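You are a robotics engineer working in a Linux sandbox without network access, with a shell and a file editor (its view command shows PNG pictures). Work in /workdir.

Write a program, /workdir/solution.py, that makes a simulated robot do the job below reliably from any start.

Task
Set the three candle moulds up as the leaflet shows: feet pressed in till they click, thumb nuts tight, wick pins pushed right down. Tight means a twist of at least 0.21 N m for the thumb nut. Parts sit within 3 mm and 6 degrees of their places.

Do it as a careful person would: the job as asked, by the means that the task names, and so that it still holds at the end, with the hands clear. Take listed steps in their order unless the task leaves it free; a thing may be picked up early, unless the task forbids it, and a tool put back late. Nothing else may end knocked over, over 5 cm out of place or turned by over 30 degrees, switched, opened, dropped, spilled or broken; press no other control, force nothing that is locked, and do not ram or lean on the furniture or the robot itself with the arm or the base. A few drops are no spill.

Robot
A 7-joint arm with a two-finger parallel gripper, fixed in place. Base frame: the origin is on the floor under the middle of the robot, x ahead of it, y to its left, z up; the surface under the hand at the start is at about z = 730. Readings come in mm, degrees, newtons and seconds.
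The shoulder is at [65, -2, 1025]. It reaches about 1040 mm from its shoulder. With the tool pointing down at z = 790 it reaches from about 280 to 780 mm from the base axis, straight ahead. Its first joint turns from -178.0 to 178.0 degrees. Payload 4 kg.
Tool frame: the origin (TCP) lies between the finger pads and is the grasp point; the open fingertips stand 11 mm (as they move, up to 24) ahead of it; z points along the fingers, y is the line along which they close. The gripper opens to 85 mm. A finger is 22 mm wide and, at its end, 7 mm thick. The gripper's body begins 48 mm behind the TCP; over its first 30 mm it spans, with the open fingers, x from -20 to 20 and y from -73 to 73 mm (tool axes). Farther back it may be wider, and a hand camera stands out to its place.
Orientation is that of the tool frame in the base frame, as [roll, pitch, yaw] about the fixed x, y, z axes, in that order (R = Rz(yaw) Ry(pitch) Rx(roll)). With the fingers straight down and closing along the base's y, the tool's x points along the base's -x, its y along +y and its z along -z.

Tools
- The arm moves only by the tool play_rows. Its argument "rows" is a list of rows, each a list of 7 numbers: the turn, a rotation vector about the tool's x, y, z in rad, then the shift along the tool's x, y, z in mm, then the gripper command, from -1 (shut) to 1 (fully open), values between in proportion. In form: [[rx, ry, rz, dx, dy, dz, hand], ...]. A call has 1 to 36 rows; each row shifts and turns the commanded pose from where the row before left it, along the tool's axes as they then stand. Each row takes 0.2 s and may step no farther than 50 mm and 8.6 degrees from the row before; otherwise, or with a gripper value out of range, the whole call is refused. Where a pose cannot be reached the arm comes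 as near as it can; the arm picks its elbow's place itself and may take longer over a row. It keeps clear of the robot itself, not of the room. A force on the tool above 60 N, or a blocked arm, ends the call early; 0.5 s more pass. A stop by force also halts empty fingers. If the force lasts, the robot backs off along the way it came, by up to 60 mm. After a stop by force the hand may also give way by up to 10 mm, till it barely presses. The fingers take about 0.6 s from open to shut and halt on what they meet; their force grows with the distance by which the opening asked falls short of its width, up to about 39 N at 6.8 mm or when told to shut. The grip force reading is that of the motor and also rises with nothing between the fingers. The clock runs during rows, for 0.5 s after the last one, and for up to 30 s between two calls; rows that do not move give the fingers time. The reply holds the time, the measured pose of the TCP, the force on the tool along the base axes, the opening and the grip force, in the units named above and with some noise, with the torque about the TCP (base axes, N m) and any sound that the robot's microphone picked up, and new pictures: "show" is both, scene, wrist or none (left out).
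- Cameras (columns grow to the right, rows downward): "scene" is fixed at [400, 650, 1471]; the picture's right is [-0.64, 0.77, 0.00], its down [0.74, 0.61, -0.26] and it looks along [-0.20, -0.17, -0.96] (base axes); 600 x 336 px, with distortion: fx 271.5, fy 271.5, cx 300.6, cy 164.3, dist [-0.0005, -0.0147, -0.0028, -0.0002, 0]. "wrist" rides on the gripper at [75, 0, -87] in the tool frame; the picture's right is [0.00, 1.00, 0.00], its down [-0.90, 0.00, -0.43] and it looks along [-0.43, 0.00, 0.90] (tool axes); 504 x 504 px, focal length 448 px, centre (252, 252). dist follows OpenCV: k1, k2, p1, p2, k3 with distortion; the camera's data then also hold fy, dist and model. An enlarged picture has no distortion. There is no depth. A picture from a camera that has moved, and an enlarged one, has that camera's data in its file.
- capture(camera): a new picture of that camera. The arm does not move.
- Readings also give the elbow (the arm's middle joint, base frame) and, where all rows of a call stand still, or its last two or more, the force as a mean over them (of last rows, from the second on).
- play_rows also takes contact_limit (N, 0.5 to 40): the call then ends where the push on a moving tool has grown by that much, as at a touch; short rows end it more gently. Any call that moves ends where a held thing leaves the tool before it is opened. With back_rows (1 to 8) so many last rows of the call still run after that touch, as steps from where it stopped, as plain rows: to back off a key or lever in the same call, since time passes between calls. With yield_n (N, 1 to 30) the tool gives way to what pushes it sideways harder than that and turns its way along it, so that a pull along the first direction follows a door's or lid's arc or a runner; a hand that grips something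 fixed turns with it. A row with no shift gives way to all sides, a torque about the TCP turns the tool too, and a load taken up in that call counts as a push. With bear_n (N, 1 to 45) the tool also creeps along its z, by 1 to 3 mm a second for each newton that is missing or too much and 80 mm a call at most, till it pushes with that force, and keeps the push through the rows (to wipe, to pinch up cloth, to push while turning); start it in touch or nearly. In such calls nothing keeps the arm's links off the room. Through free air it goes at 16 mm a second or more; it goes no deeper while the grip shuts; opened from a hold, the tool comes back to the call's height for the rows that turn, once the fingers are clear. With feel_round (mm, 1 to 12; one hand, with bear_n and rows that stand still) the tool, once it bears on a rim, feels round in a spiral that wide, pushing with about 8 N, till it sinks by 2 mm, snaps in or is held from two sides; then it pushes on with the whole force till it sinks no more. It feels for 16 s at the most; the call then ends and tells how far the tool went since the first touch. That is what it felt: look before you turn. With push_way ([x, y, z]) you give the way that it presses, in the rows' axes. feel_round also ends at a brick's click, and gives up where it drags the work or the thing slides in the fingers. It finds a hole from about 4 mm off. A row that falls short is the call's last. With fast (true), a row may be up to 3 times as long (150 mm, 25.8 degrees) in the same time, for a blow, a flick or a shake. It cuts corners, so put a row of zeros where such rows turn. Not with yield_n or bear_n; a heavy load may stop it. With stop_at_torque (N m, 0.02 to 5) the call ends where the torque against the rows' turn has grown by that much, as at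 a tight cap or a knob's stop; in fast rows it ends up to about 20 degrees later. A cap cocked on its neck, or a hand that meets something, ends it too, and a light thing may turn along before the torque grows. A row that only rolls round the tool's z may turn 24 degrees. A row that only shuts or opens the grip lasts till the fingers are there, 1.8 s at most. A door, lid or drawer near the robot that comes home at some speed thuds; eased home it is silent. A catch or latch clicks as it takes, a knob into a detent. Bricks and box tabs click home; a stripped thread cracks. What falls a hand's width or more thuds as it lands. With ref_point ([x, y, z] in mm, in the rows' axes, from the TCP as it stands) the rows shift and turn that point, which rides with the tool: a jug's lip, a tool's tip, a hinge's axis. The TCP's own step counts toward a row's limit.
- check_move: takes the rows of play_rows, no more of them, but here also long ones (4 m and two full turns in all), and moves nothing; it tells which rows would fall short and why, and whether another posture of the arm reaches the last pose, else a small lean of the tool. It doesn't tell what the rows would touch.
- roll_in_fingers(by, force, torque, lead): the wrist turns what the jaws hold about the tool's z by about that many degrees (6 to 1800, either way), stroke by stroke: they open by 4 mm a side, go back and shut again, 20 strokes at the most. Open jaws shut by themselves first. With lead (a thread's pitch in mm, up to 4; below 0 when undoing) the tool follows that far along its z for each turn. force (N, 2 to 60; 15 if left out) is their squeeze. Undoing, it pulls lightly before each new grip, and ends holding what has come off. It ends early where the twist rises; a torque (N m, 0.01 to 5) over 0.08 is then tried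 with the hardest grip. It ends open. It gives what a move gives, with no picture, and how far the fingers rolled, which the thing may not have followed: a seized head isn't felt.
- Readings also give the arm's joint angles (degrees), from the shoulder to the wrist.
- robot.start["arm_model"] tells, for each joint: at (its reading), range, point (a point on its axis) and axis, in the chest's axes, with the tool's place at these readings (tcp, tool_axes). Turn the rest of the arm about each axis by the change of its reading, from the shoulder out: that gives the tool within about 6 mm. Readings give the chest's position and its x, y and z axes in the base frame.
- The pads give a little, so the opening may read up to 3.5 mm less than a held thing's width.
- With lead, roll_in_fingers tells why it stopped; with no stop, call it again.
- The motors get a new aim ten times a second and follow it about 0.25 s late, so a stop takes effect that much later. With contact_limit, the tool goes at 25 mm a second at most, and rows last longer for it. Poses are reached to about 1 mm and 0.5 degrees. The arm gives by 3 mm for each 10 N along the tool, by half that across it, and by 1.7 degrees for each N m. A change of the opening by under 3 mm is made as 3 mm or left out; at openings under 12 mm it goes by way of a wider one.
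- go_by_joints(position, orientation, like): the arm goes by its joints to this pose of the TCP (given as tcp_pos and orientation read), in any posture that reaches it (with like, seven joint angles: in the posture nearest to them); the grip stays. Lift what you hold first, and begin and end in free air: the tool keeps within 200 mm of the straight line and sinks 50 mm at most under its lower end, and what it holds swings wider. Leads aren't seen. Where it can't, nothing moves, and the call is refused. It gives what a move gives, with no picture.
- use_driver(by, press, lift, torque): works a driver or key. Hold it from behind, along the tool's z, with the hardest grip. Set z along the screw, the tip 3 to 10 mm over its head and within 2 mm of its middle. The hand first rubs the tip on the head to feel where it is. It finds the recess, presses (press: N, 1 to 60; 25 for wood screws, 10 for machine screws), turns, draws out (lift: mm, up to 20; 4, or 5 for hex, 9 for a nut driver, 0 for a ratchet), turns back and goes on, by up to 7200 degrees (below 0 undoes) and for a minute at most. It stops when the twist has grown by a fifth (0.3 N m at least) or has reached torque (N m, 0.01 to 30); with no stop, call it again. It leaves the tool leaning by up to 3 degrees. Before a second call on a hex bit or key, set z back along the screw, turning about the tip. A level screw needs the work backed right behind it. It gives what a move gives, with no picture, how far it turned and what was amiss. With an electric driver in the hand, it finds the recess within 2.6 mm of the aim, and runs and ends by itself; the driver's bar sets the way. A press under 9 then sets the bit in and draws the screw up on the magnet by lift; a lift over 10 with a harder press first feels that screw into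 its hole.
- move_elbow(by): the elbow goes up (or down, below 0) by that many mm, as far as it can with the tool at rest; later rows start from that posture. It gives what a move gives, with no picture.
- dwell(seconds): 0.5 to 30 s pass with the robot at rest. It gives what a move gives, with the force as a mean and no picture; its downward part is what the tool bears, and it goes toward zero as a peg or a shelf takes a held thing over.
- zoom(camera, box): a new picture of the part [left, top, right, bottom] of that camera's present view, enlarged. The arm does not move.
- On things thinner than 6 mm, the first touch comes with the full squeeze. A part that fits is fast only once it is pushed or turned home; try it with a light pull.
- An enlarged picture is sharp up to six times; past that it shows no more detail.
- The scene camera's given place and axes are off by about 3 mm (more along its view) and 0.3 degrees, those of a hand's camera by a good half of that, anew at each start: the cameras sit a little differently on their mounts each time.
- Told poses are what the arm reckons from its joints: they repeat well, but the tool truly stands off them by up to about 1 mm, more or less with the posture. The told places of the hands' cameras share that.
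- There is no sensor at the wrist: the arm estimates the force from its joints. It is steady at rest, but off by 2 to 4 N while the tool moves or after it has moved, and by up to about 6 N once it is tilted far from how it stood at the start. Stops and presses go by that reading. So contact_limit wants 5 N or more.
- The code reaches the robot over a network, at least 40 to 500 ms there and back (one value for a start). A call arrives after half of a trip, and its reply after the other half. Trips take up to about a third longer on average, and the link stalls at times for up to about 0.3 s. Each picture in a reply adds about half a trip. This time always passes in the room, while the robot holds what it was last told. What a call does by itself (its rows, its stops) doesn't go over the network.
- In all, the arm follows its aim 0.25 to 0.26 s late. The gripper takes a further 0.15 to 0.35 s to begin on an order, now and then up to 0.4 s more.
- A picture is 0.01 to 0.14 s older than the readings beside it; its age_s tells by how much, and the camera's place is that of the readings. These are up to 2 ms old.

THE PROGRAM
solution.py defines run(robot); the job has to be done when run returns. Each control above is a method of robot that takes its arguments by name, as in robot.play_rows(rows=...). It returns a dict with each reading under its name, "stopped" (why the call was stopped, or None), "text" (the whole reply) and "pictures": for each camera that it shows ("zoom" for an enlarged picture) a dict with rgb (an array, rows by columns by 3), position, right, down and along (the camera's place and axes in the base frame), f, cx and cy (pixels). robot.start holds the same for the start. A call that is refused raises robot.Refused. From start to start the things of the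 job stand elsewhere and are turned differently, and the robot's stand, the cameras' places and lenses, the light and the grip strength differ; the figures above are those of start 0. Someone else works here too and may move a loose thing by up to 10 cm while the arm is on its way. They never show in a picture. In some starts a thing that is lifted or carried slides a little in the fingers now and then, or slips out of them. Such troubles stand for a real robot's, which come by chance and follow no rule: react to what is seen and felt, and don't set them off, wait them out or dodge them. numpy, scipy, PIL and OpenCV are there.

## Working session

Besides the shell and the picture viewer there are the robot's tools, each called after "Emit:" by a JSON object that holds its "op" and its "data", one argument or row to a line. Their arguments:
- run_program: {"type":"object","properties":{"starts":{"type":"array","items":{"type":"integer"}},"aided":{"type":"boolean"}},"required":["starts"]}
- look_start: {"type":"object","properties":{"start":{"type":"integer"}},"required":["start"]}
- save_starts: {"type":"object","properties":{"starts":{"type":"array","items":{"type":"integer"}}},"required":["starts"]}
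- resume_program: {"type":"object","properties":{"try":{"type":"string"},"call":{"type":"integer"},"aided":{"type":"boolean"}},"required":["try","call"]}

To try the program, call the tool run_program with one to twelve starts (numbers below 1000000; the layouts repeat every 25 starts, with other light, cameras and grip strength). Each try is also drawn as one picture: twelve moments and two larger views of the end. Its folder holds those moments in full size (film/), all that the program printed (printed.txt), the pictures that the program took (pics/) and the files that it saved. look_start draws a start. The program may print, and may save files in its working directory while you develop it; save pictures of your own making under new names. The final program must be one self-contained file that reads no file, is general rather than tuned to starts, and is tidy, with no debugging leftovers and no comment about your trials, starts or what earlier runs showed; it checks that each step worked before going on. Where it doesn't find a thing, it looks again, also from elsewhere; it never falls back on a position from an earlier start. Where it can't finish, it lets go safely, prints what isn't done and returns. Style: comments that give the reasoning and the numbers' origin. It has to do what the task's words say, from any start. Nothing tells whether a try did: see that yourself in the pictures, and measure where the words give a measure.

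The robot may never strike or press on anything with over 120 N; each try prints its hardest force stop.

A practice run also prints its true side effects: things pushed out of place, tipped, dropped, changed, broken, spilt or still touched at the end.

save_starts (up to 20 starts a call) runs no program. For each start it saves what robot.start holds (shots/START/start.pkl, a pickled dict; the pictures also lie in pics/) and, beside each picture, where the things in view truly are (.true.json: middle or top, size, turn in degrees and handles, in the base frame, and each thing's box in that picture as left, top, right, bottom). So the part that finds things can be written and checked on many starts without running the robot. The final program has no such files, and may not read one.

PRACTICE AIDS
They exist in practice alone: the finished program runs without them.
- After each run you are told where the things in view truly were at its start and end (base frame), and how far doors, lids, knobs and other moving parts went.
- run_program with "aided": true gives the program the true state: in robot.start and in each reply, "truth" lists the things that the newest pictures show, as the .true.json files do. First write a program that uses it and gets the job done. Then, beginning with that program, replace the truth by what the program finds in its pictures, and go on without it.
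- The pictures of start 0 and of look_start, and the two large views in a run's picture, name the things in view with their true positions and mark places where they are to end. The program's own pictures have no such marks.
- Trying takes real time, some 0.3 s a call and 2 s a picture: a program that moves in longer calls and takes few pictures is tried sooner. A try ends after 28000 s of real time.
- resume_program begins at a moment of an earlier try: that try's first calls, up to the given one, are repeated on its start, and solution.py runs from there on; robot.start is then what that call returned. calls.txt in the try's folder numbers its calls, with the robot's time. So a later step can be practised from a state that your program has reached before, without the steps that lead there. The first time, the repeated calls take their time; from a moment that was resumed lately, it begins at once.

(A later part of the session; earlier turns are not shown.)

```bash
cd /workdir && cat src/c_arm.py src/d_scene.py
```

```text
# ------------------------------------------------------------------------------------------------
# The arm and the hand
# ------------------------------------------------------------------------------------------------

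# From robot.start["arm_model"]. The arm is straight at 735 mm; its wrist bends by 117 degrees and
# rolls by 175 at the most. The limits here leave room for small corrections.
SHOULDER = np.array([60.0, 0.0, 1025.0])
UPPER_ARM, FOREARM, WRIST_TO_TCP = 420.8, 314.4, 309.5
SHORTEST, LONGEST, BEND_LIMIT, TWIST_LIMIT = 250.0, 732.0, 113.0, 155.0
LEAN_LIMIT = 58.0       # leaning farther from upright, the hand's body would come down on things
WIDE_OPEN = 85.0
CLEAR_Z = 1070.0        # above everything: the leaflet's top is at 1000
CAMERA = pose((75, 0, -87), turn(2, 90) @ turn(0, -25.5))   # in the tool, as the manual gives it


class Trouble(Exception):
    """A step did not go as it should."""


class FellShort(Trouble):
    """The arm didn't get to a pose that should be in its reach."""


class PlateMoved(Trouble):
    """The base plate isn't where it was."""


def fingertip(opening):
    """How far the fingertips stand ahead of the TCP. The fingers swing on links 57.5 mm long."""
    return np.sqrt(57.5 ** 2 - (opening / 2 - 5.5) ** 2) - 33


def hand_boxes(opening):
    """Boxes round the hand in tool axes, as x, y and z ranges, measured in pictures of it."""
    tip, y = fingertip(opening), opening / 2
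    finger = [[(-11, 11), (y, y + 7.5), (tip - 38, tip)],           # pad
              [(-8, 8), (y + 7, y + 15), (tip - 38, tip - 7)],      # its backing
              [(-16, 16), (y - 3, y + 31), (tip - 56, tip - 36)],   # knuckle
              [(-20, 20), (0, max(y + 31, 66)), (-98, tip - 56)]]   # links
    other = [[x, (-far, -near), z] for x, (near, far), z in finger]
    body = [[(-20, 20), (-40, 40), (-98, -48)],                     # palm
            [(-38, 38), (-38, 38), (-300, -95)],                    # motor and wrist
            [(-55, -37), (-17, 17), (-120, -84)],                   # box on the motor's back
            [(62, 98), (-17, 17), (-116, -82)],                     # camera
            [(38, 64), (-10, 10), (-126, -103)],                    # its bracket
            [(37, 82), (-47, 47), (-162, -135)]]                    # housing on the wrist
    return np.array(finger + other + body, float)


def box_corners(boxes):
    return np.stack([boxes[:, [0, 1, 2], pick] for pick in itertools.product((0, 1), repeat=3)], 1)


def box_faces(boxes):
    sides = [[0, 1, 3, 2], [4, 6, 7, 5], [0, 4, 5, 1], [2, 3, 7, 6], [0, 2, 6, 4], [1, 5, 7, 3]]
    return box_corners(boxes)[:, sides].reshape(-1, 4, 3)


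def to_course(T, roll=0.0):
    """A pose as the wrist's place, the tool's lean, and its twist against the arm's heading.

    The twist is about the last joint's angle, and is given within half a turn of roll. Straight
    lines in these numbers stay in reach and don't wind that joint past its stop.
    """
    wrist, lean = T[:3, 3] - WRIST_TO_TCP * T[:3, 2], swing(-UP, T[:3, 2])
    twist = heading(lean.T @ T[:3, 0]) - heading(wrist - SHOULDER)
    return np.r_[wrist, cv2.Rodrigues(lean)[0].ravel()[:2], roll + wrap(twist - roll)]


def from_course(course):
    R = (cv2.Rodrigues(np.r_[course[3:5], 0])[0]
         @ turn(2, course[5] + heading(course[:3] - SHOULDER)) @ DOWN)
    return pose(course[:3] + WRIST_TO_TCP * R[:, 2], R)


def strain(T):
    """How awkward a pose is for the arm with its elbow up; infinite if it is out of reach."""
    course = to_course(T)
    out, twist, lean = course[:3] - SHOULDER, abs(course[5]), angle_between(T[:3, 2], -UP)
    stretch = np.linalg.norm(out)
    if not SHORTEST < stretch < LONGEST or twist > TWIST_LIMIT or lean > LEAN_LIMIT:
        return np.inf
    droop = np.arccos((stretch ** 2 + FOREARM ** 2 - UPPER_ARM ** 2) / (2 * stretch * FOREARM))
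    bend = angle_between(turn(np.cross(UP, out), np.degrees(droop)) @ out, T[:3, 2])
    if bend > BEND_LIMIT:
        return np.inf
    return (max(stretch - 705, 0) / 4 + max(290 - stretch, 0) / 10 + max(twist - 100, 0) / 25
            + max(bend - 102, 0) / 5 + (lean / 25) ** 2)


def within_stretch(course, stretch=720.0):
    """The course point, drawn in toward the robot if the arm would be too short for it."""
    out = course[:3] - SHOULDER
    share = np.sqrt(stretch ** 2 - out[2] ** 2) / np.hypot(*out[:2])
    return np.r_[SHOULDER[:2] + out[:2] * min(share, 1), course[2:]]


def steps_between(a, b, step=36.0):
    """Poses from course point a to b, at most this many mm and 7.5 degrees apart."""
    for count in itertools.count(1):
        poses = [from_course(a + (b - a) * t) for t in np.linspace(0, 1, count + 1)]
        if all(np.linalg.norm(A[:3, 3] - B[:3, 3]) <= step and turn_between(A, B) <= 7.5
               for A, B in itertools.pairwise(poses)):
            return poses[1:]


def overview(point):
    """The tool's pose from which the camera looks down on a point, 430 mm away and above all things.

    The point shows a little above the picture's middle, clear of the fingers. The camera looks
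    straight down at 550 mm from the shoulder, and inward or outward elsewhere, as the arm allows.
    """
    out = point[:2] - SHOULDER[:2]
    pitch = np.clip(25.5 + (np.linalg.norm(out) - 550) / 25, 12, 42)
    R = turn(2, heading(out)) @ DOWN @ turn(1, pitch)
    T = pose(np.r_[point[:2], TABLE_Z + 30] - R @ apply(CAMERA, [0, -40, 430]), R)
    return from_course(within_stretch(to_course(T)))


class Arm:
    """The robot's controls in terms of poses. Every move is reckoned from the measured pose."""

    def __init__(self, robot):
        self.robot = robot
        self.opening = WIDE_OPEN
        self.mount = np.eye(4)      # how the camera truly sits against its told place
        self.offset = np.eye(4)     # from the tool's told pose to the one that the camera's implies
        self.sounds = []
        self.read(robot.start)

    def read(self, reply):
        axes = Rotation.from_euler("xyz", reply["orientation"], degrees=True).as_matrix()
        self.told = pose(reply["tcp_pos"], axes)
        self.tool = self.told @ self.offset
        self.sounds += re.findall("snap|click|pop|thud|crack", str(reply.get("heard")))
        self.width, self.roll = reply["gripper_width"], reply["joint angles"][6]
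        self.stopped = reply["stopped"]
        return self.stopped

    def follow(self, poses, **options):
        """Plays a row to each pose. Returns why the arm stopped early, if it did."""
        rows = []
        for A, B in itertools.pairwise([self.tool] + poses):
            step = inverse(A) @ B
            rows.append([*map(float, Rotation.from_matrix(step[:3, :3]).as_rotvec()),
                         *map(float, step[:3, 3]), float(self.opening / WIDE_OPEN * 2 - 1)])
        for start in range(0, len(rows), 36):
            if self.read(self.robot.play_rows(rows=rows[start:start + 36], **options)):
                break
        return self.stopped

    def line(self, goal, step=20.0, **options):
        """Moves straight to a nearby pose, this many mm a row."""
        shift = goal[:3, 3] - self.tool[:3, 3]
        spin = Rotation.from_matrix(goal[:3, :3] @ self.tool[:3, :3].T).as_rotvec()
        count = int(max(np.linalg.norm(shift) / step, np.degrees(np.linalg.norm(spin)) / 6)) + 1
        poses = [pose(self.tool[:3, 3] + shift * t, cv2.Rodrigues(spin * t)[0] @ self.tool[:3, :3])
                 for t in np.arange(1, count + 1) / count]
        return self.follow(poses, **options)

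    def shift(self, by, **options):
        return self.line(shifted(self.tool, by), **options)

    def glide(self, goal, heights):
        """Comes down on a pose through these heights above it.

        The joints' friction leaves each move about 0.5 mm off, partly by chance. Making up only
        part of the miss in each step evens that out, where making up all of it would swing.
        """
        self.line(shifted(goal, heights[0] * UP))
        for height in heights[1:]:
            self.shift((goal[:3, 3] - self.tool[:3, 3]) * [0.6, 0.6, 1] + height * UP)

    def untangle(self):
        """The elbow may swing aside till the wrist meets its stops. This brings it up again."""
        ahead = float(heading(self.tool[:3, 3] - SHOULDER))
        place = SHOULDER + turn(2, ahead) @ [420, 0, CLEAR_Z - SHOULDER[2]]
        self.read(self.robot.go_by_joints(position=place.tolist(), orientation=[180, 0, ahead],
                                          like=[ahead, 15, 0, 90, 0, 75, 0]))

    def grip(self, opening):
        self.opening = float(np.clip(opening, 0, WIDE_OPEN))
        self.follow([self.tool])

    def roll_fingers(self, **options):
        """Turns a nut. Returns why that ended, and leaves the fingers open."""
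        why = self.read(self.robot.roll_in_fingers(lead=THREAD_LEAD, **options))
        self.grip(NUT.high[0] * 2 + PLAY)
        return why or ""

    def look(self, at=None):
        """A view from the hand's camera, or one enlarged four times round this point."""
        if at is None:
            picture = self.robot.capture(camera="wrist")["pictures"]["wrist"]
        else:
            x, y, z = apply(inverse(self.tool @ CAMERA), at)
            corner = np.clip(np.array([x, y]) / z * 448 + 252 - 63, 0, 504 - 126).astype(int)
            box = [*corner.tolist(), *(corner + 126).tolist()]
            picture = self.robot.zoom(camera="wrist", box=box)["pictures"]["zoom"]
        view = View(picture)
        view.camera = view.told @ self.mount
        # The told poses of tool and camera differ by up to 1 mm, by the posture. Things are
        # measured from the camera's, so the tool's is brought into line with that.
        if at is None:
            self.tool = view.told @ inverse(CAMERA)
            self.offset = inverse(self.told) @ self.tool
        view.hand = view.cover = apply(self.tool, box_faces(hand_boxes(self.width)[:8]))
        return view


# ------------------------------------------------------------------------------------------------
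# The parts, the free space, and plans that keep to it
# ------------------------------------------------------------------------------------------------

PLAY = 10.0     # the fingers open this much wider than a part: 5 mm a side, for errors of about 1
GATE = 60.0     # from this far back the camera sees a whole part, clear of the fingers
LIFT = 50.0     # draws a pin out of its holder, which is 40 mm high
ROOMY = 14.0    # the distance kept from things on the way
# What a plan costs at best (see Room.cost): the fingertips always come close to what a part goes on.
USUAL_COST = {"foot": 4, "tube": 3, "bridge": 10, "nut": 6}


class Grasp(NamedTuple):
    T: np.ndarray       # the tool's pose in the part's frame
    width: float
    cost: float
    direct: bool        # whether the part can go into its place with it
    style: tuple        # the same for grasps that differ only by the part's symmetry


class Part:
    """A part of the set: how it looks, how it may be held, and where it belongs and was last seen.

    tint is its colour against the board's grey (see View.tint); bare metal has none. holds lists
    pairs of a height on its axis that the pads cover, and how far past it the fingertips go. The
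    deepest comes first and is much preferred, as a carried part may slide by some millimetres.
    The tool may pitch by up to lean against that axis while the part goes in. The part first
    touches its place, given in the plate's frame, at entry above its final height, and is let go
    at rest above it.
    """

    def __init__(self, name, shape, sides, width, tint, holds, lean, place, entry, rest=0.0):
        self.name, self.shape, self.sides, self.width = name, shape, sides, width
        self.kind = name.split()[-1]
        self.tint = tint and np.array(tint)
        self.holds, self.lean = holds, lean
        self.place, self.entry, self.rest = pose(place), entry, rest
        self.hold = holds[0][0] * UP
        self.box = np.c_[shape.low, shape.high][None]
        self.turns = [pose(axes=turn(2, angle)) for angle in np.arange(0, 360, 360 / min(sides, 16))]
        self.ends = [np.eye(4)]     # a tube and the bridge are the same upside down
        if self.kind in ("tube", "bridge"):
            self.ends.append(turned(np.eye(4), turn(0, 180), shape.middle))
        self.T = None
        self.placed = self.done = False
        self.failed = []            # tool poses from which taking it has gone wrong

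    def like(self, T, other):
        """The pose that looks the same as T and is turned least from the other one."""
        T = min((T @ end @ spin for end in self.ends for spin in self.turns),
                key=lambda A: turn_between(A, other))
        if self.sides == ROUND:
            T = pose(T[:3, 3], swing(other[:3, 2], T[:3, 2]) @ other[:3, :3])
        return T

    def grasps(self):
        """All ways to bring the pads onto two opposite sides.

        Weak grasps are shallow, near a pad's edge, or across corners. They are for parts that lie
        badly, and only serve to stand them up; but a pin can't stand, and needs little grip.
        """
        sides = [(15 if self.kind == "nut" else 0, self.width)]
        if self.sides == 6:
            sides.append((30, self.width / np.cos(np.radians(30))))
        for (angle, width), pitch, (rank, (height, bite)), aside in itertools.product(
                sides, np.arange(-180, 180, 7.5), enumerate(self.holds), (0, -6, 6)):
            weak = (width != self.width) + (bite < 4) + (aside != 0)
            shallow = rank * (0.5 if self.kind == "tube" else 4)    # a tube has length to spare
            direct = abs(pitch) <= self.lean and (not weak or self.kind == "pin")
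            R = turn(2, angle) @ DOWN @ turn(1, pitch)
            T = pose(height * UP + R @ [aside, 0, bite - fingertip(width)], R)
            for spin in self.turns:
                yield Grasp(spin @ T, width, shallow + 2 * weak, direct, (angle, pitch, rank, aside))


def make_parts():
    """The parts in the leaflet's order."""
    red, blue, green = (0.9, -0.15), (-0.45, 0.45), (-0.55, -0.5)
    # Fingers that hold a foot deep can't follow it into its seat: it drops the last few mm.
    feet = [Part(f"{name} foot", foot_shape(sides, r), sides, 2 * r, tint,
                 [(11, 7), (12, 6), (14, 5), (16, 4.5)], 16, (x, 0, PLATE_THICK), SEAT_HIGH, 5.0)
            for (name, (sides, r, x)), tint in zip(MOULDS.items(), (red, blue, green))]
    tubes = [Part(f"{name} tube", tube_shape(sides, r), sides, 2 * r - 6, None,
                  [(60, 10), (68, 10), (48, 10)], 16, (x, 0, PLATE_THICK + FLANGE_HIGH),
                  FOOT_HIGH - FLANGE_HIGH)
             for name, (sides, r, x) in MOULDS.items()]
    bridge = Part("bridge", BRIDGE, 2, 24, (0.12, -0.2), [(8, 5), (10, 3), (11, 2)], 8,
                  (0, 0, BRIDGE_Z), POST_TOP - BRIDGE_Z)
    top = BRIDGE_Z + BRIDGE_THICK
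    # A nut slides down its post till the thread takes it.
    nuts = [Part("thumb nut", NUT, 12, 29, (0.1, -0.45), [(10, 6.5), (11, 5), (11, 2.5)], 8,
                 (x, 0, top), POST_TOP - top, 6.8) for x in (-POST_X, POST_X)]
    pins = [Part("wick pin", PIN, ROUND, 14.8, (0.2, -0.2), [(111, 7), (113, 6), (113, 3)], 45,
                 (x, 0, top - PIN_ROD), PIN_ROD, 4.0) for _, _, x in MOULDS.values()]
    return feet + tubes + [bridge] + nuts + pins


class Scene:
    """What is known to stand where."""

    def __init__(self):
        self.parts = make_parts()
        self.board = self.holder = self.plate = None
        self.grey = self.table_tint = None  # the tints of board and table, in this camera and light
        self.assembly = PLATE               # the plate with the parts that are on it
        self.clutter = np.zeros((0, 3))     # points on things that don't belong to the set

    def of_kind(self, kind):
        return [part for part in self.parts if part.kind == kind]

    def move_plate(self, plate):
        for part in self.parts:
            if part.placed:
                part.T = plate @ inverse(self.plate) @ part.T
        self.plate = plate

    def mark(self, part, placed):
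        part.placed = placed
        self.assembly = joined([(PLATE, np.eye(4))] + [(p.shape, inverse(self.plate) @ p.T)
                                                       for p in self.parts if p.placed])

    def places(self, part):
        """The poses in which a part may be let go."""
        return [shifted(self.plate @ part.place @ spin, part.rest * UP) for spin in part.turns]

    def haunts(self, part):
        """Poses in which to look for a part first: the last one known, and the holder's holes."""
        poses = [] if part.T is None else [part.T]
        if part.kind == "pin":
            others = [pin.T for pin in self.of_kind("pin") if pin is not part and pin.T is not None]
            holes = [self.holder @ pose([x, 0, 0]) for x in HOLDER_HOLES]
            poses += [hole for hole in holes if all(distance(hole, T) > 20 for T in others)]
        return poses

    def things(self, without=None):
        things = [(PLATE, self.plate), (HOLDER, self.holder)]
        things += [(part.shape, part.T) for part in self.parts if part is not without]
        return [(shape, T) for shape, T in things if T is not None]

    def faces(self, without=None):
        return np.concatenate([apply(T, shape.faces) for shape, T in self.things(without)])

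    def ground(self, points, border=0.0):
        """The height of the table, the board or the seats' rims under these points."""
        height = np.full(len(points), TABLE_Z)
        for T, half, high in ((self.board, BOARD_HALF, BOARD_THICK),
                              (self.plate, PLATE_HALF, PLATE_THICK + SEAT_HIGH)):
            if T is not None:
                over = (abs(apply(inverse(T), points)[:, :2]) < half + border).all(axis=1)
                height[over] = T[2, 3] + high
        return height


class Room:
    """The free space, as it is with one part taken out."""

    def __init__(self, scene, without=None):
        self.scene = scene
        points = np.concatenate([apply(T, shape.cloud) for shape, T in scene.things(without)]
                                + [scene.clutter])
        self.points = points[points[:, 2] > scene.ground(points, 1) + 1]

    def gaps(self, T, boxes):
        """How far these boxes at T are above the ground, and from other things (30 mm at most)."""
        corners = box_corners(boxes)
        edges = (corners[:, [0, 1, 2, 3, 0, 1, 4, 5]] + corners[:, [4, 5, 6, 7, 2, 3, 6, 7]]) / 2
        outer = apply(T, np.concatenate([corners, edges], axis=1).reshape(-1, 3))
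        low, high = boxes[..., 0], boxes[..., 1]
        points = apply(inverse(T), self.points)
        near = ((points > low.min(axis=0) - 30) & (points < high.max(axis=0) + 30)).all(axis=1)
        outside = np.maximum(abs(points[near, None] - (low + high) / 2) - (high - low) / 2, 0)
        return ((outer[:, 2] - self.scene.ground(outer, 3)).min(),
                np.sqrt((outside ** 2).sum(axis=2).min(initial=30 ** 2)))

    def cost(self, T, width, rise, limit=np.inf):
        """How awkward it is to grip or let go at T; infinite where it would be over the limit.

        The open hand comes or goes along its axis, and the shut hand straight up by rise.
        """
        back = [backed(T, by) for by in (0, 20, 40, GATE)]
        raised = [shifted(T, height * UP) for height in np.arange(rise, 5, -25)]
        cost, least = max(map(strain, back + raised)), np.inf
        for A, opening in [(T, width)] + [(A, width + PLAY) for A in back] + [
                (A, width) for A in raised]:
            if cost + 25 / least >= limit:
                return np.inf
            above, aside = self.gaps(A, hand_boxes(opening))
            if above < 1.5 or aside < 2:
                return np.inf
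            least = min(least, aside)
        return cost + 25 / least

    def best_spot(self, G, width, spots, rise):
        """Of these poses for a part held with the tool at G, the handiest, after its cost."""
        best = np.inf, None
        for least, spot in sorted(((strain(spot @ G), spot) for spot in spots), key=first):
            if least + 25 / 30 >= best[0]:
                break
            best = min(best, (self.cost(spot @ G, width, rise, best[0]), spot), key=first)
        return best

    def free_spots(self, part, tilt=0):
        """Poses for a part on the roomiest few spots of the board within easy reach."""
        board = self.scene.board
        corners = apply(self.scene.plate, grid(np.eye(4), PLATE_HALF, 19.9))
        things = cKDTree(np.r_[self.points, corners][:, :2])
        points = grid(shifted(board, BOARD_THICK * UP), BOARD_HALF - 50, 20)
        merit = (np.minimum(things.query(points[:, :2])[0], 90)
                 - abs(np.linalg.norm((points - SHOULDER)[:, :2], axis=1) - 460) / 8)
        R = turn(0, tilt)
        standing = pose(-(part.shape.cloud @ R[2]).min() * UP, R)
        spots = []
        while len(spots) < 70 and merit.max() > -np.inf:
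            point = points[merit.argmax()]
            merit[np.linalg.norm(points - point, axis=1) < 35] = -np.inf
            for yaw in range(0, 360, 15):
                T = pose(point, board[:3, :3] @ turn(2, yaw)) @ standing
                cloud = apply(T, part.shape.cloud[::3])
                if (things.query(cloud[:, :2])[0].min() > 20
                        and (abs(apply(inverse(board), cloud)[:, :2]) < BOARD_HALF - 10).all()):
                    spots.append(T)
        return spots

    def plan(self, part, spots, rise, direct):
        """The best way to take a part to one of these poses.

        Returns the cost of taking it, that of setting it down, the part's pose and the grasp.
        """
        options = []
        for T, grasp in itertools.product([part.T @ end for end in part.ends], part.grasps()):
            tool = T @ grasp.T
            if (grasp.direct or not direct) and -tool[2, 2] > np.cos(np.radians(LEAN_LIMIT)):
                again = sum(turn_between(tool, other) < 25 for other in part.failed)
                options.append((strain(tool), grasp.cost + 3 * again, T, grasp))
        best, settings = (np.inf, 0, None, None), {}
        for least, extra, T, grasp in sorted(options, key=lambda option: sum(option[:2])):
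            setting = settings.get(grasp.style, 25 / 30)
            if least + extra + setting + 25 / 30 >= sum(best[:2]):
                continue
            taking = extra + self.cost(T @ grasp.T, grasp.width, LIFT,
                                       sum(best[:2]) - extra - setting)
            if taking < np.inf:
                if grasp.style not in settings:
                    settings[grasp.style] = self.best_spot(grasp.T, grasp.width, spots, rise)[0]
                best = min(best, (taking, settings[grasp.style], T, grasp),
                           key=lambda option: sum(option[:2]))
        return best

    def route(self, start, roll, goal, opening, load=None):
        """The lowest way from start to goal that keeps clear: up, across and down.

        load is a held part's pose in the tool and its box. Each leg ends with a rest, since the
        arm follows a quarter of a second late and would cut the corner.
        """
        def gap(T):
            return min(*self.gaps(T, hand_boxes(opening)),
                       *(self.gaps(T @ load[0], load[1]) if load else [np.inf]))

        a, b = to_course(start, roll), to_course(goal)
        needs = min(gap(start) - 1, ROOMY), ROOMY, min(gap(goal) - 1, ROOMY)
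        best = -np.inf, None
        for rise in range(0, 280, 15):
            top = max(a[2], b[2]) + rise
            corners = [a] + [within_stretch(np.r_[c[:2], top, c[3:]]) for c in (a, b)] + [b]
            legs = [steps_between(p, q) for p, q in itertools.pairwise(corners)]
            spare = min(gap(T) - need for leg, need in zip(legs, needs) for T in leg)
            if spare > best[0]:
                best = spare, [T for leg in legs for T in leg + leg[-1:]]
            if spare >= 0:
                break
        if best[0] < -ROOMY / 2:
            raise Trouble("no free way")
        return best[1]
```

```bash
cd /workdir && cat src/b_vision.py src/e_search.py
```

```text
# ------------------------------------------------------------------------------------------------
# Fitting a shape to pictures
# ------------------------------------------------------------------------------------------------

class View:
    """A picture, its camera's pose, and the faces (fingers, other parts) that hide things in it."""

    def __init__(self, picture, hand=np.zeros((0, 4, 3))):
        self.rgb = picture["rgb"]
        self.f = picture["f"]
        self.centre = np.array([picture["cx"], picture["cy"]]) - 0.5    # counted in pixel middles
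        u, _, vt = np.linalg.svd(np.c_[picture["right"], picture["down"], picture["along"]])
        self.told = self.camera = pose(picture["position"], u @ vt)
        self.hand = self.cover = hand
        self.smooth = cv2.GaussianBlur(self.rgb.astype(np.float32), (0, 0), 0.8)
        self.fields = {}

    @property
    def eye(self):
        return self.camera[:3, 3]

    def project(self, points):
        q = (points - self.eye) @ self.camera[:3, :3]
        return q[..., :2] / np.maximum(q[..., 2:], 1.0) * self.f + self.centre

    def contains(self, pixels, border=3):
        size = np.array(self.rgb.shape[1::-1])
        return ((pixels >= border) & (pixels <= size - 1 - border)).all(axis=-1)

    def scale(self, point):
        """Pixels per mm at this point."""
        return self.f / max((point - self.eye) @ self.camera[:3, 2], 1.0)

    @cached_property
    def clear(self):
        """1 where the picture shows the room, 0 where it shows the fingers."""
        mask = np.ones(self.rgb.shape[:2], np.float32)
        for face in self.project(self.hand):
            cv2.fillConvexPoly(mask, np.round(face).astype(np.int32), 0)
        return cv2.erode(mask, np.ones((7, 7)))

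    def directions(self, point):
        """The edges' direction as (cos, sin) of its double angle, spread over 2 mm at this point."""
        blur = max(2, round(2 * min(self.scale(point), 4)))
        if blur not in self.fields:
            image = np.sqrt(self.smooth) * 16       # evens out contrast between light and shade
            gx, gy = (cv2.Sobel(image, -1, *d, scale=1 / 8) for d in ((1, 0), (0, 1)))
            weight = self.clear / ((gx * gx + gy * gy).sum(axis=2) + 5.0 ** 2)  # grain is below 5
            field = np.dstack([(gx * gx - gy * gy).sum(axis=2), 2 * (gx * gy).sum(axis=2)])
            self.fields[blur] = cv2.GaussianBlur(field * weight[..., None], (0, 0), blur) * blur / 2
        return self.fields[blur]

    @cached_property
    def tint(self):
        """Red and blue against green, as logarithms. Unlike brightness, exposure leaves it alone."""
        light = np.log(self.smooth + 6)
        return light[..., [0, 2]] - light[..., [1]]

    def sees(self, points):
        """Which of these points lie in the picture, and not behind the fingers."""
        return pick_up(self.clear, self.project(points)) > 0


def sample(image, pixels):
    """The image's values at a 2D array of pixel places; zero outside it."""
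    return cv2.remap(image, pixels.astype(np.float32), None, cv2.INTER_LINEAR)


def pick_up(image, pixels):
    """The image's values at a list of pixel places, however long; zero outside it."""
    x, y = np.round(np.clip(pixels, -1, image.shape[1::-1])).astype(int).T
    return np.pad(image, [(0, 1), (0, 1)] + [(0, 0)] * (image.ndim - 2))[y, x]


def hidden(points, eye, faces):
    """Which points lie at least half a millimetre behind one of these convex faces."""
    faces = (faces - eye).astype(np.float32)
    normals = np.cross(faces[:, 2] - faces[:, 0], faces[:, 3] - faces[:, 1])
    depths = (normals * faces[:, 0]).sum(axis=1)
    front = depths < 0
    if not front.any() or not len(points):
        return np.zeros(len(points), bool)
    faces, rays = faces[front], (points - eye).astype(np.float32)
    rays *= 1 - 0.5 / np.linalg.norm(rays, axis=1, keepdims=True)
    behind = rays @ normals[front].T < depths[front]
    for k in range(4):
        behind &= rays @ np.cross(faces[:, k], faces[:, (k + 1) % 4]).T <= 0
    return behind.any(axis=1)


def outline(shape, T, view, clip=True):
    """The edge points that the view should show: their indices, pixels, and normals in it."""
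    eye = apply(inverse(T), view.eye)
    a, b = (((eye - shape.points) * n).sum(axis=1) > 0 for n in shape.normals)
    i = np.flatnonzero(np.where(shape.crease, a | b, a != b))
    if clip:
        i = i[view.contains(view.project(apply(T, shape.points[i])))]
        i = i[~hidden(apply(T, shape.points[i]), view.eye, view.cover)]
    i = i[~hidden(shape.points[i], eye, shape.faces)]
    pixels = view.project(apply(T, shape.points[i]))
    along = view.project(apply(T, shape.points[i] + 0.1 * shape.tangents[i])) - pixels
    # Edges that run toward the camera crowd into a few pixels and would count many times over.
    keep = np.linalg.norm(along, axis=1) > 0.025 * view.scale(apply(T, shape.middle))
    return i[keep], pixels[keep], unit(along[keep])[:, ::-1] * [1, -1]


def edge_offsets(view, pixels, normals, reach):
    """For each pixel, how far along its normal a clear edge lies; nan where there is none."""
    steps = np.arange(-reach - 2, reach + 3)
    line = pixels[:, None] + steps[None, :, None] * normals[:, None]
    aside = normals[:, None, ::-1] * [1.5, -1.5]
    left, middle, right = (sample(view.smooth, line + k * aside) for k in (-1, 0, 1))
    profile = (left + middle + right) / 3
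    slope = np.linalg.norm(profile[:, 2:] - profile[:, :-2], axis=2) / 2
    slant = np.linalg.norm(right - left, axis=2)[:, 2:-2] / 3
    before, here, after = slope[:, :-2], slope[:, 1:-1], slope[:, 2:]
    # An edge is a peak of the slope above the grain, and runs within 30 degrees of the model's.
    peak = (here >= before) & (here > after) & (here > 2.0) & (slant < 0.6 * here + 0.5)
    merit = peak * np.minimum(here, 7.0) * np.exp(-1.5 * (steps[2:-2] / reach) ** 2)
    rows, best = np.arange(len(pixels)), merit.argmax(axis=1)
    before, here, after = before[rows, best], here[rows, best], after[rows, best]
    offsets = steps[best + 2] + 0.5 * (before - after) / np.minimum(before - 2 * here + after, -1e-6)
    return np.where(merit[rows, best] > 0, offsets, np.nan)


def edge_equations(shape, T, view, reach, about):
    """Each matched edge point's miss in mm, and how a small shift and turn would close it.

    Returns the rows, the misses, their weights, and how many points the view should show.
    """
    i, pixels, normals = outline(shape, T, view)
    if not len(i):
        return np.zeros((0, 6)), np.zeros(0), np.zeros(0), 0
    scale = view.scale(apply(T, shape.middle))
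    reach = max(2, round(reach * scale))
    offsets = edge_offsets(view, pixels, normals, reach)
    ok = np.isfinite(offsets)
    points, normals = apply(T, shape.points[i[ok]]), normals[ok]
    across = np.c_[normals, -((pixels[ok] - view.centre) * normals).sum(axis=1) / view.f]
    across = across @ view.camera[:3, :3].T
    scales = view.f / ((points - view.eye) @ view.camera[:3, 2])
    # A point is good to about 0.7 px, but its neighbours share part of its error.
    weights = 1 / ((1.5 / scales) ** 2 + 0.3 ** 2) / (1 + (offsets[ok] / (0.35 * reach)) ** 2)
    rows = np.c_[across, np.cross(points - about, across)]
    return rows, offsets[ok] / scales, weights, len(i)


def agreement(shape, T, views):
    """The share of the shape's edge points that have an edge under them, and their number."""
    hits = count = 0
    for view in views:
        _, pixels, normals = outline(shape, T, view)
        if len(pixels):
            slack = max(1.0, 0.4 * view.scale(apply(T, shape.middle)))
            hits += (abs(edge_offsets(view, pixels, normals, int(slack) + 1)) < slack).sum()
            count += len(pixels)
    return hits / max(count, 1), count


FREE = (8, 8, 8, 15, 15, 15)            # how far a guess may be off: along and about x, y, z
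FLAT = (8, 8, 0.01, 0.01, 0.01, 15)     # the same for a thing that stands on a known surface


def fit(shape, T, views, doubt=FREE, reaches=(3, 3, 2, 1.5, 1, 0.7, 0.7), axes=EYE, about=None):
    """Moves the pose T till the shape's edges lie on those in the views.

    doubt is given in these axes, for turns about this point of the shape. reaches is how far
    from the model, in mm, each round looks for edges.
    """
    about = shape.middle if about is None else about
    frame = np.kron(np.eye(2), axes)
    prior = frame @ np.diag(1 / np.r_[doubt[:3], np.radians(doubt[3:])] ** 2) @ frame.T
    moved = np.zeros(6)
    for reach in reaches:
        pivot = apply(T, about)
        found = [edge_equations(shape, T, view, reach, pivot)[:3] for view in views]
        rows, misses, weights = map(np.concatenate, zip(*found))
        step = np.linalg.solve(rows.T @ (rows * weights[:, None]) + prior,
                               rows.T @ (weights * misses) - prior @ moved)
        moved += step
        T = shifted(turned(T, cv2.Rodrigues(step[3:])[0], pivot), step[:3])
    return T


def calibrate(views, plate):
    """The error of the camera's mount, and the plate's pose, from views of it from all sides."""
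    mount, moved = np.eye(4), np.zeros(6)
    for view in views:
        view.camera = view.told
    plate = fit(PLATE, plate, views, (8, 8, 3, 0.01, 0.01, 5))
    # The mount is off by about 2 mm and 0.2 degrees. The plate lies level, on the board.
    prior = np.diag(1 / np.r_[[2.0] * 3, [0.004] * 3, 9, 9, 0.1, 1e-4, 1e-4, 0.1] ** 2)
    for reach in (4, 3, 3, 2, 2, 1.5, 1, 0.7, 0.7):
        above = plate[2, 3] - BOARD_Z
        matrix, vector = prior.copy(), -prior @ np.r_[moved, 0, 0, above, 0, 0, 0]
        for view in views:
            rows, misses, weights, _ = edge_equations(PLATE, plate, view, reach, plate[:3, 3])
            spin = rows[:, 3:] + np.cross(plate[:3, 3] - view.eye, rows[:, :3])
            R = view.camera[:3, :3]
            rows = np.c_[-rows[:, :3] @ R, -spin @ R, rows]
            matrix += rows.T @ (rows * weights[:, None])
            vector += rows.T @ (weights * misses)
        step = np.linalg.solve(matrix, vector)
        moved += step[:6]
        mount = mount @ pose(step[:3], cv2.Rodrigues(step[3:6])[0])
        plate = shifted(turned(plate, cv2.Rodrigues(step[9:])[0], plate[:3, 3]), step[6:9])
        for view in views:
            view.camera = view.told @ mount
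    return mount, plate


# ------------------------------------------------------------------------------------------------
# Finding things whose place isn't known
# ------------------------------------------------------------------------------------------------

def sweep(shape, T, views, shifts):
    """How well the edges' directions agree with the shape at T, for each of many shifts of it."""
    total, count = np.zeros(len(shifts)), np.zeros(len(shifts))
    for view in views:
        i, _, normals = outline(shape, T, view, clip=False)
        some = np.linspace(0, len(i) - 1, min(80, len(i))).astype(int)
        R, (nx, ny) = view.camera[:3, :3], normals[some].T.astype(np.float32)
        q = (((apply(T, shape.points[i[some]]) - view.eye) @ R).astype(np.float32)
             + (shifts @ R).astype(np.float32)[:, None])
        at = q[..., :2] * (view.f / np.maximum(q[..., 2:], 1)) + view.centre.astype(np.float32)
        field = sample(view.directions(apply(T, shape.middle)), at)
        total += field[..., 0] @ (nx * nx - ny * ny) + field[..., 1] @ (2 * nx * ny)
        count += sample(view.clear, at).mean(axis=1)
    # Half a view's worth of misses is added, so that a scrap at a picture's edge can't win.
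    return total / 80 / (count + 0.5)


def matches(shape, poses, views, spots, most, apart):
    """The best poses of the shape, among these poses round the origin shifted to these spots.

    The outline depends on where a thing is seen from, so it is drawn anew for each 120 mm square.
    """
    if not len(spots):
        return []
    scores, which = np.zeros(len(spots)), np.zeros(len(spots), int)
    squares = np.unique((spots[:, :2] - spots[:, :2].min(axis=0)) // 120, axis=0,
                        return_inverse=True)[1].ravel()
    for square in np.unique(squares):
        i = np.flatnonzero(squares == square)
        middle = spots[i].mean(axis=0)
        seeing = [view for view in views if view.sees(spots[i]).any()]
        table = np.array([sweep(shape, shifted(T, middle), seeing, spots[i] - middle)
                          for T in poses])
        scores[i], which[i] = table.max(axis=0), table.argmax(axis=0)
    found = []
    while len(found) < most and scores.max() > 0:
        best = scores.argmax()
        found.append(shifted(poses[which[best]], spots[best]))
        scores[np.linalg.norm(spots - spots[best], axis=1) < apart] = 0
    return found


NUDGES = np.array(list(itertools.product(np.arange(-3, 3.1, 1.5), repeat=3)))


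def climb(shape, T, views, about, axes=(0, 1, 2)):
    """Shifts a rough pose, and turns it about these of its axes, while the edges agree better.

    A fit alone may take the inner edge of a thin rim for the outer one; this is too coarse for that.
    """
    best = 0
    for step in (7, 3.5):
        angle = np.degrees(step / shape.radius)
        spins = [EYE] + [turn(T[:3, axis], way * angle) for axis in axes for way in (-1, 1)]
        for _ in range(6):
            poses = [turned(T, R, apply(T, about)) for R in spins]
            table = np.array([sweep(shape, A, views, NUDGES) for A in poses])
            if table.max() < best + 0.005:
                break
            spin, nudge = np.unravel_index(table.argmax(), table.shape)
            best, T = table.max(), shifted(poses[spin], NUDGES[nudge])
    return T


WIDE, NARROW = (5, 4, 3, 3, 2, 2, 1.5, 1.5), (3, 2, 2, 1.5, 1, 1)    # a fit's reaches


def find_flat(shape, views, spots, yaws):
    """Looks for the plate or the board on these spots. Returns the best fit's merit, and its pose."""
    poses = [pose(axes=turn(2, yaw)) for yaw in yaws]
    found = [(0, None)]
    for T in matches(shape, poses, views, spots, 3, 20):
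        for yaw in (0, 180):    # end for end they look nearly the same, so both ways are fitted
            A = climb(shape, T @ pose(axes=turn(2, yaw)), views, (0, 0, 0), axes=[2])
            A = fit(shape, A, views, (8, 8, 3, 0.01, 0.01, 15), WIDE)
            share, count = agreement(shape, A, views)
            found.append((share * min(count / 350, 1), levelled(A, T[2, 3])))
    return max(found, key=first)


def lying(part, tilts, step):
    """Poses of a part that touch the level z = 0, with the place to hold it over the origin.

    From one to the next, no point of the part moves much farther than step.
    """
    shape, hold = part.shape, part.hold
    coarse = np.degrees(step / np.linalg.norm(shape.cloud - hold, axis=1).max())
    spin = np.degrees(step / np.linalg.norm(shape.cloud[:, :2], axis=1).max())
    for tilt in tilts:
        rolls = np.arange(0, 360 / part.sides, spin)
        yaws = np.arange(0, 360, coarse / max(np.sin(np.radians(tilt)), 1e-3))
        if part.kind == "bridge":
            yaws, rolls = np.arange(0, 360 if tilt else 180, spin), [0]
        elif tilt == 90:    # on its side it lies on a face, and a tube has two like ends
            yaws, rolls = yaws[yaws < (180 if part.kind == "tube" else 360)], [0]
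        for yaw, roll in itertools.product(yaws, rolls):
            R = turn(2, yaw) @ turn(0, tilt) @ turn(2, roll)
            yield pose([*-(R @ hold)[:2], -(shape.cloud @ R[2]).min()], R)


def colour_share(part, view, grey):
    """A picture of how far each pixel's surroundings have the part's colour."""
    tint = view.tint - grey
    if part.tint is None:
        mask = np.linalg.norm(tint, axis=2) < 0.3
    else:
        along, across = tint @ unit(part.tint), tint @ unit(part.tint[::-1] * [1, -1])
        mask = (along > 0.6 * np.linalg.norm(part.tint)) & (abs(across) < 0.55 * along)
    return cv2.GaussianBlur(mask.astype(np.float32), (0, 0), 3)


def has_colour(part, points, views, grey):
    """For each point, the mean share of the part's colour round it in the views that see it."""
    seen = np.array([view.sees(points) for view in views])
    shares = [pick_up(colour_share(part, view, grey), view.project(points)) for view in views]
    return (seen * shares).sum(axis=0) / np.maximum(seen.sum(axis=0), 1)


SURE, LIKELY = 0.68, 0.55    # merits of a fit


def measure(part, T, views, scene):
    """Fits a loose part from the guess T. Returns the merit of the fit, and the pose.

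    A right fit scores 0.6 to 0.95, a wrong one under 0.5. The pose has to rest on something. A
    slight tilt is hard to tell from none, so the part counts as upright unless that fits worse.
    """
    shape = part.shape
    views = [view for view in views if view.sees(apply(T, [part.hold]))[0]]
    if not views:
        return 0, T
    mounted = cKDTree(apply(scene.plate, scene.assembly.cloud))

    def merit(T):
        share, count = agreement(shape, T, views)
        cloud = apply(T, shape.cloud)
        floating = min(abs((cloud[:, 2] - scene.ground(cloud)).min()),
                       mounted.query(cloud, distance_upper_bound=30)[0].min())
        return share * count / (count + 20) - max(floating - 2.5, 0) / 30

    def stood(T):
        T = turned(T, swing(T[:3, 2], UP), apply(T, part.hold))
        T[2, 3] = scene.ground(T[None, :3, 3])[0]
        doubt = (8, 8, 0.01, 0.7, 0.7, 0.01) if part.kind == "pin" else FLAT    # pins have play
        return fit(shape, T, views, doubt, NARROW)

    near = fit(shape, T, views, (2, 2, 1, 3, 3, 5), NARROW)
    far = fit(shape, climb(shape, T, views, part.hold), views, reaches=NARROW)
    near, far = (max((A @ end for end in part.ends), key=lambda A: A[2, 2]) for A in (near, far))
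    # One view hardly tells a small part's tilt, so there the guess is given some credit.
    near, far = (merit(near), near), (merit(far), far)
    best = near if near[0] + 0.08 * (len(views) == 1) > far[0] else far
    upright = [stood(A) for _, A in (near, far) if angle_between(A[:3, 2], UP) < 10]
    share, T = max([(merit(A), A) for A in upright], key=first, default=(-1, None))
    return (max(share, best[0]), T) if share > min(best[0] - 0.12, SURE) else best


def find_part(part, views, scene, spots, guesses):
    """Looks for a part at these poses, then on these spots. Returns fits, the best first."""
    fits, leads = [measure(part, T, views, scene) for T in guesses], []
    if any(merit >= SURE for merit, _ in fits):
        return sorted(fits, key=first, reverse=True)
    spots = np.c_[spots[:, :2], scene.ground(spots)]
    taken = [apply(T, shape.cloud) for shape, T in scene.things(part) if shape is not HOLDER]
    spots = spots[cKDTree(np.concatenate(taken)[:, :2]).query(spots[:, :2])[0] > part.width / 3]

    def try_out(tilts, spots, most):
        poses = list(lying(part, tilts, 8))
        spots = spots[has_colour(part, spots + apply(poses[0], part.hold), views, scene.grey) > 0.3]
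        for rank, T in enumerate(matches(part.shape, poses, views, spots, most, part.width * 0.8)):
            leads.append((rank, apply(T, part.hold)))
            fits.append(measure(part, T, views, scene))
            if fits[-1][0] >= SURE:
                return True

    # Most parts stand upright or nearly so. Other ways to lie are tried only if none fits well.
    if not (try_out([0], spots, 5) or part.kind in ("tube", "pin") and try_out([90], spots, 5)):
        for _, lead in sorted(leads, key=first)[:6]:
            near = spots[np.linalg.norm((spots - lead)[:, :2], axis=1) < 25]
            if any(try_out(tilts, near, 1) for tilts in ([17], [45], [90], [180])):
                break
    return sorted(fits, key=first, reverse=True)


def usual_tint(views, points):
    return np.median(np.concatenate([pick_up(view.tint, view.project(points))[view.sees(points)]
                                     for view in views]), axis=0)


def bare_ground(view, scene):
    """The pixels that show the empty board or table."""
    rows, columns = np.indices(view.rgb.shape[:2])
    rays = np.dstack([columns - view.centre[0], rows - view.centre[1], np.full(rows.shape, view.f)])
    rays = rays @ view.camera[:3, :3].T
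    hits = view.eye + rays * (BOARD_Z - view.eye[2]) / rays[..., 2:]
    outside = (abs(apply(inverse(scene.board), hits)[..., :2]) - BOARD_HALF).max(axis=2)
    light, bare = view.smooth.sum(axis=2), np.zeros(rows.shape, bool)
    for area, tint in ((outside < 6, scene.grey), (outside > -6, scene.table_tint)):
        alike = area & (np.linalg.norm(view.tint - tint, axis=2) < 0.17)
        if alike.any():     # shade is ground too, but white paper or cloth is not
            bare |= alike & (light < 1.35 * np.median(light[alike]))
    return cv2.morphologyEx(bare.astype(np.uint8), cv2.MORPH_OPEN, np.ones((5, 5)))


def find_clutter(views, scene):
    """Points round the space that other things may fill: all that no view has seen through.

    Views from above can't bound the height of wide things, so that is taken from what they are:
    cloths and tins stay under 65 mm, and the leaflet leans back from 15 mm behind the board.
    """
    u, v, h = np.meshgrid(*(np.arange(*span, 6.0) for span in ((-520, 560), (-170, 400), (6, 275))),
                          indexing="ij")
    filled = h < np.maximum(1.45 * (v - BOARD_HALF[1] - 15), 65)
    points = apply(scene.board, np.stack([u, v, h], axis=-1)[filled])
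    empty = points[:, 2] < scene.ground(points, 4) + 4
    for view in views:
        # How far each pixel sees: to the ground, or to one of the known things.
        free = bare_ground(view, scene) * np.float32(9999)
        for shape, T in sorted(scene.things(), key=lambda thing: apply(thing[1], thing[0].middle)[2]):
            for face in apply(T, shape.faces):
                corners = np.round(view.project(face)).astype(np.int32)
                depth = float(np.linalg.norm(face - view.eye, axis=1).max())
                cv2.fillConvexPoly(free, corners, depth)
                cv2.polylines(free, [corners], True, depth, 5)
        free = cv2.dilate(free, np.ones((3, 3))) * view.clear
        empty |= np.linalg.norm(points - view.eye, axis=1) < pick_up(free, view.project(points))
    known = cKDTree(np.concatenate([apply(T, shape.cloud) for shape, T in scene.things()]))
    empty |= known.query(points, distance_upper_bound=12)[0] < 12
    filled[filled] = ~empty
    solid = ndimage.binary_opening(filled, np.ones((2, 2, 1)))
    shell = solid & ~ndimage.binary_erosion(solid, border_value=1)
    return apply(scene.board, np.stack([u, v, h], axis=-1)[shell])
```

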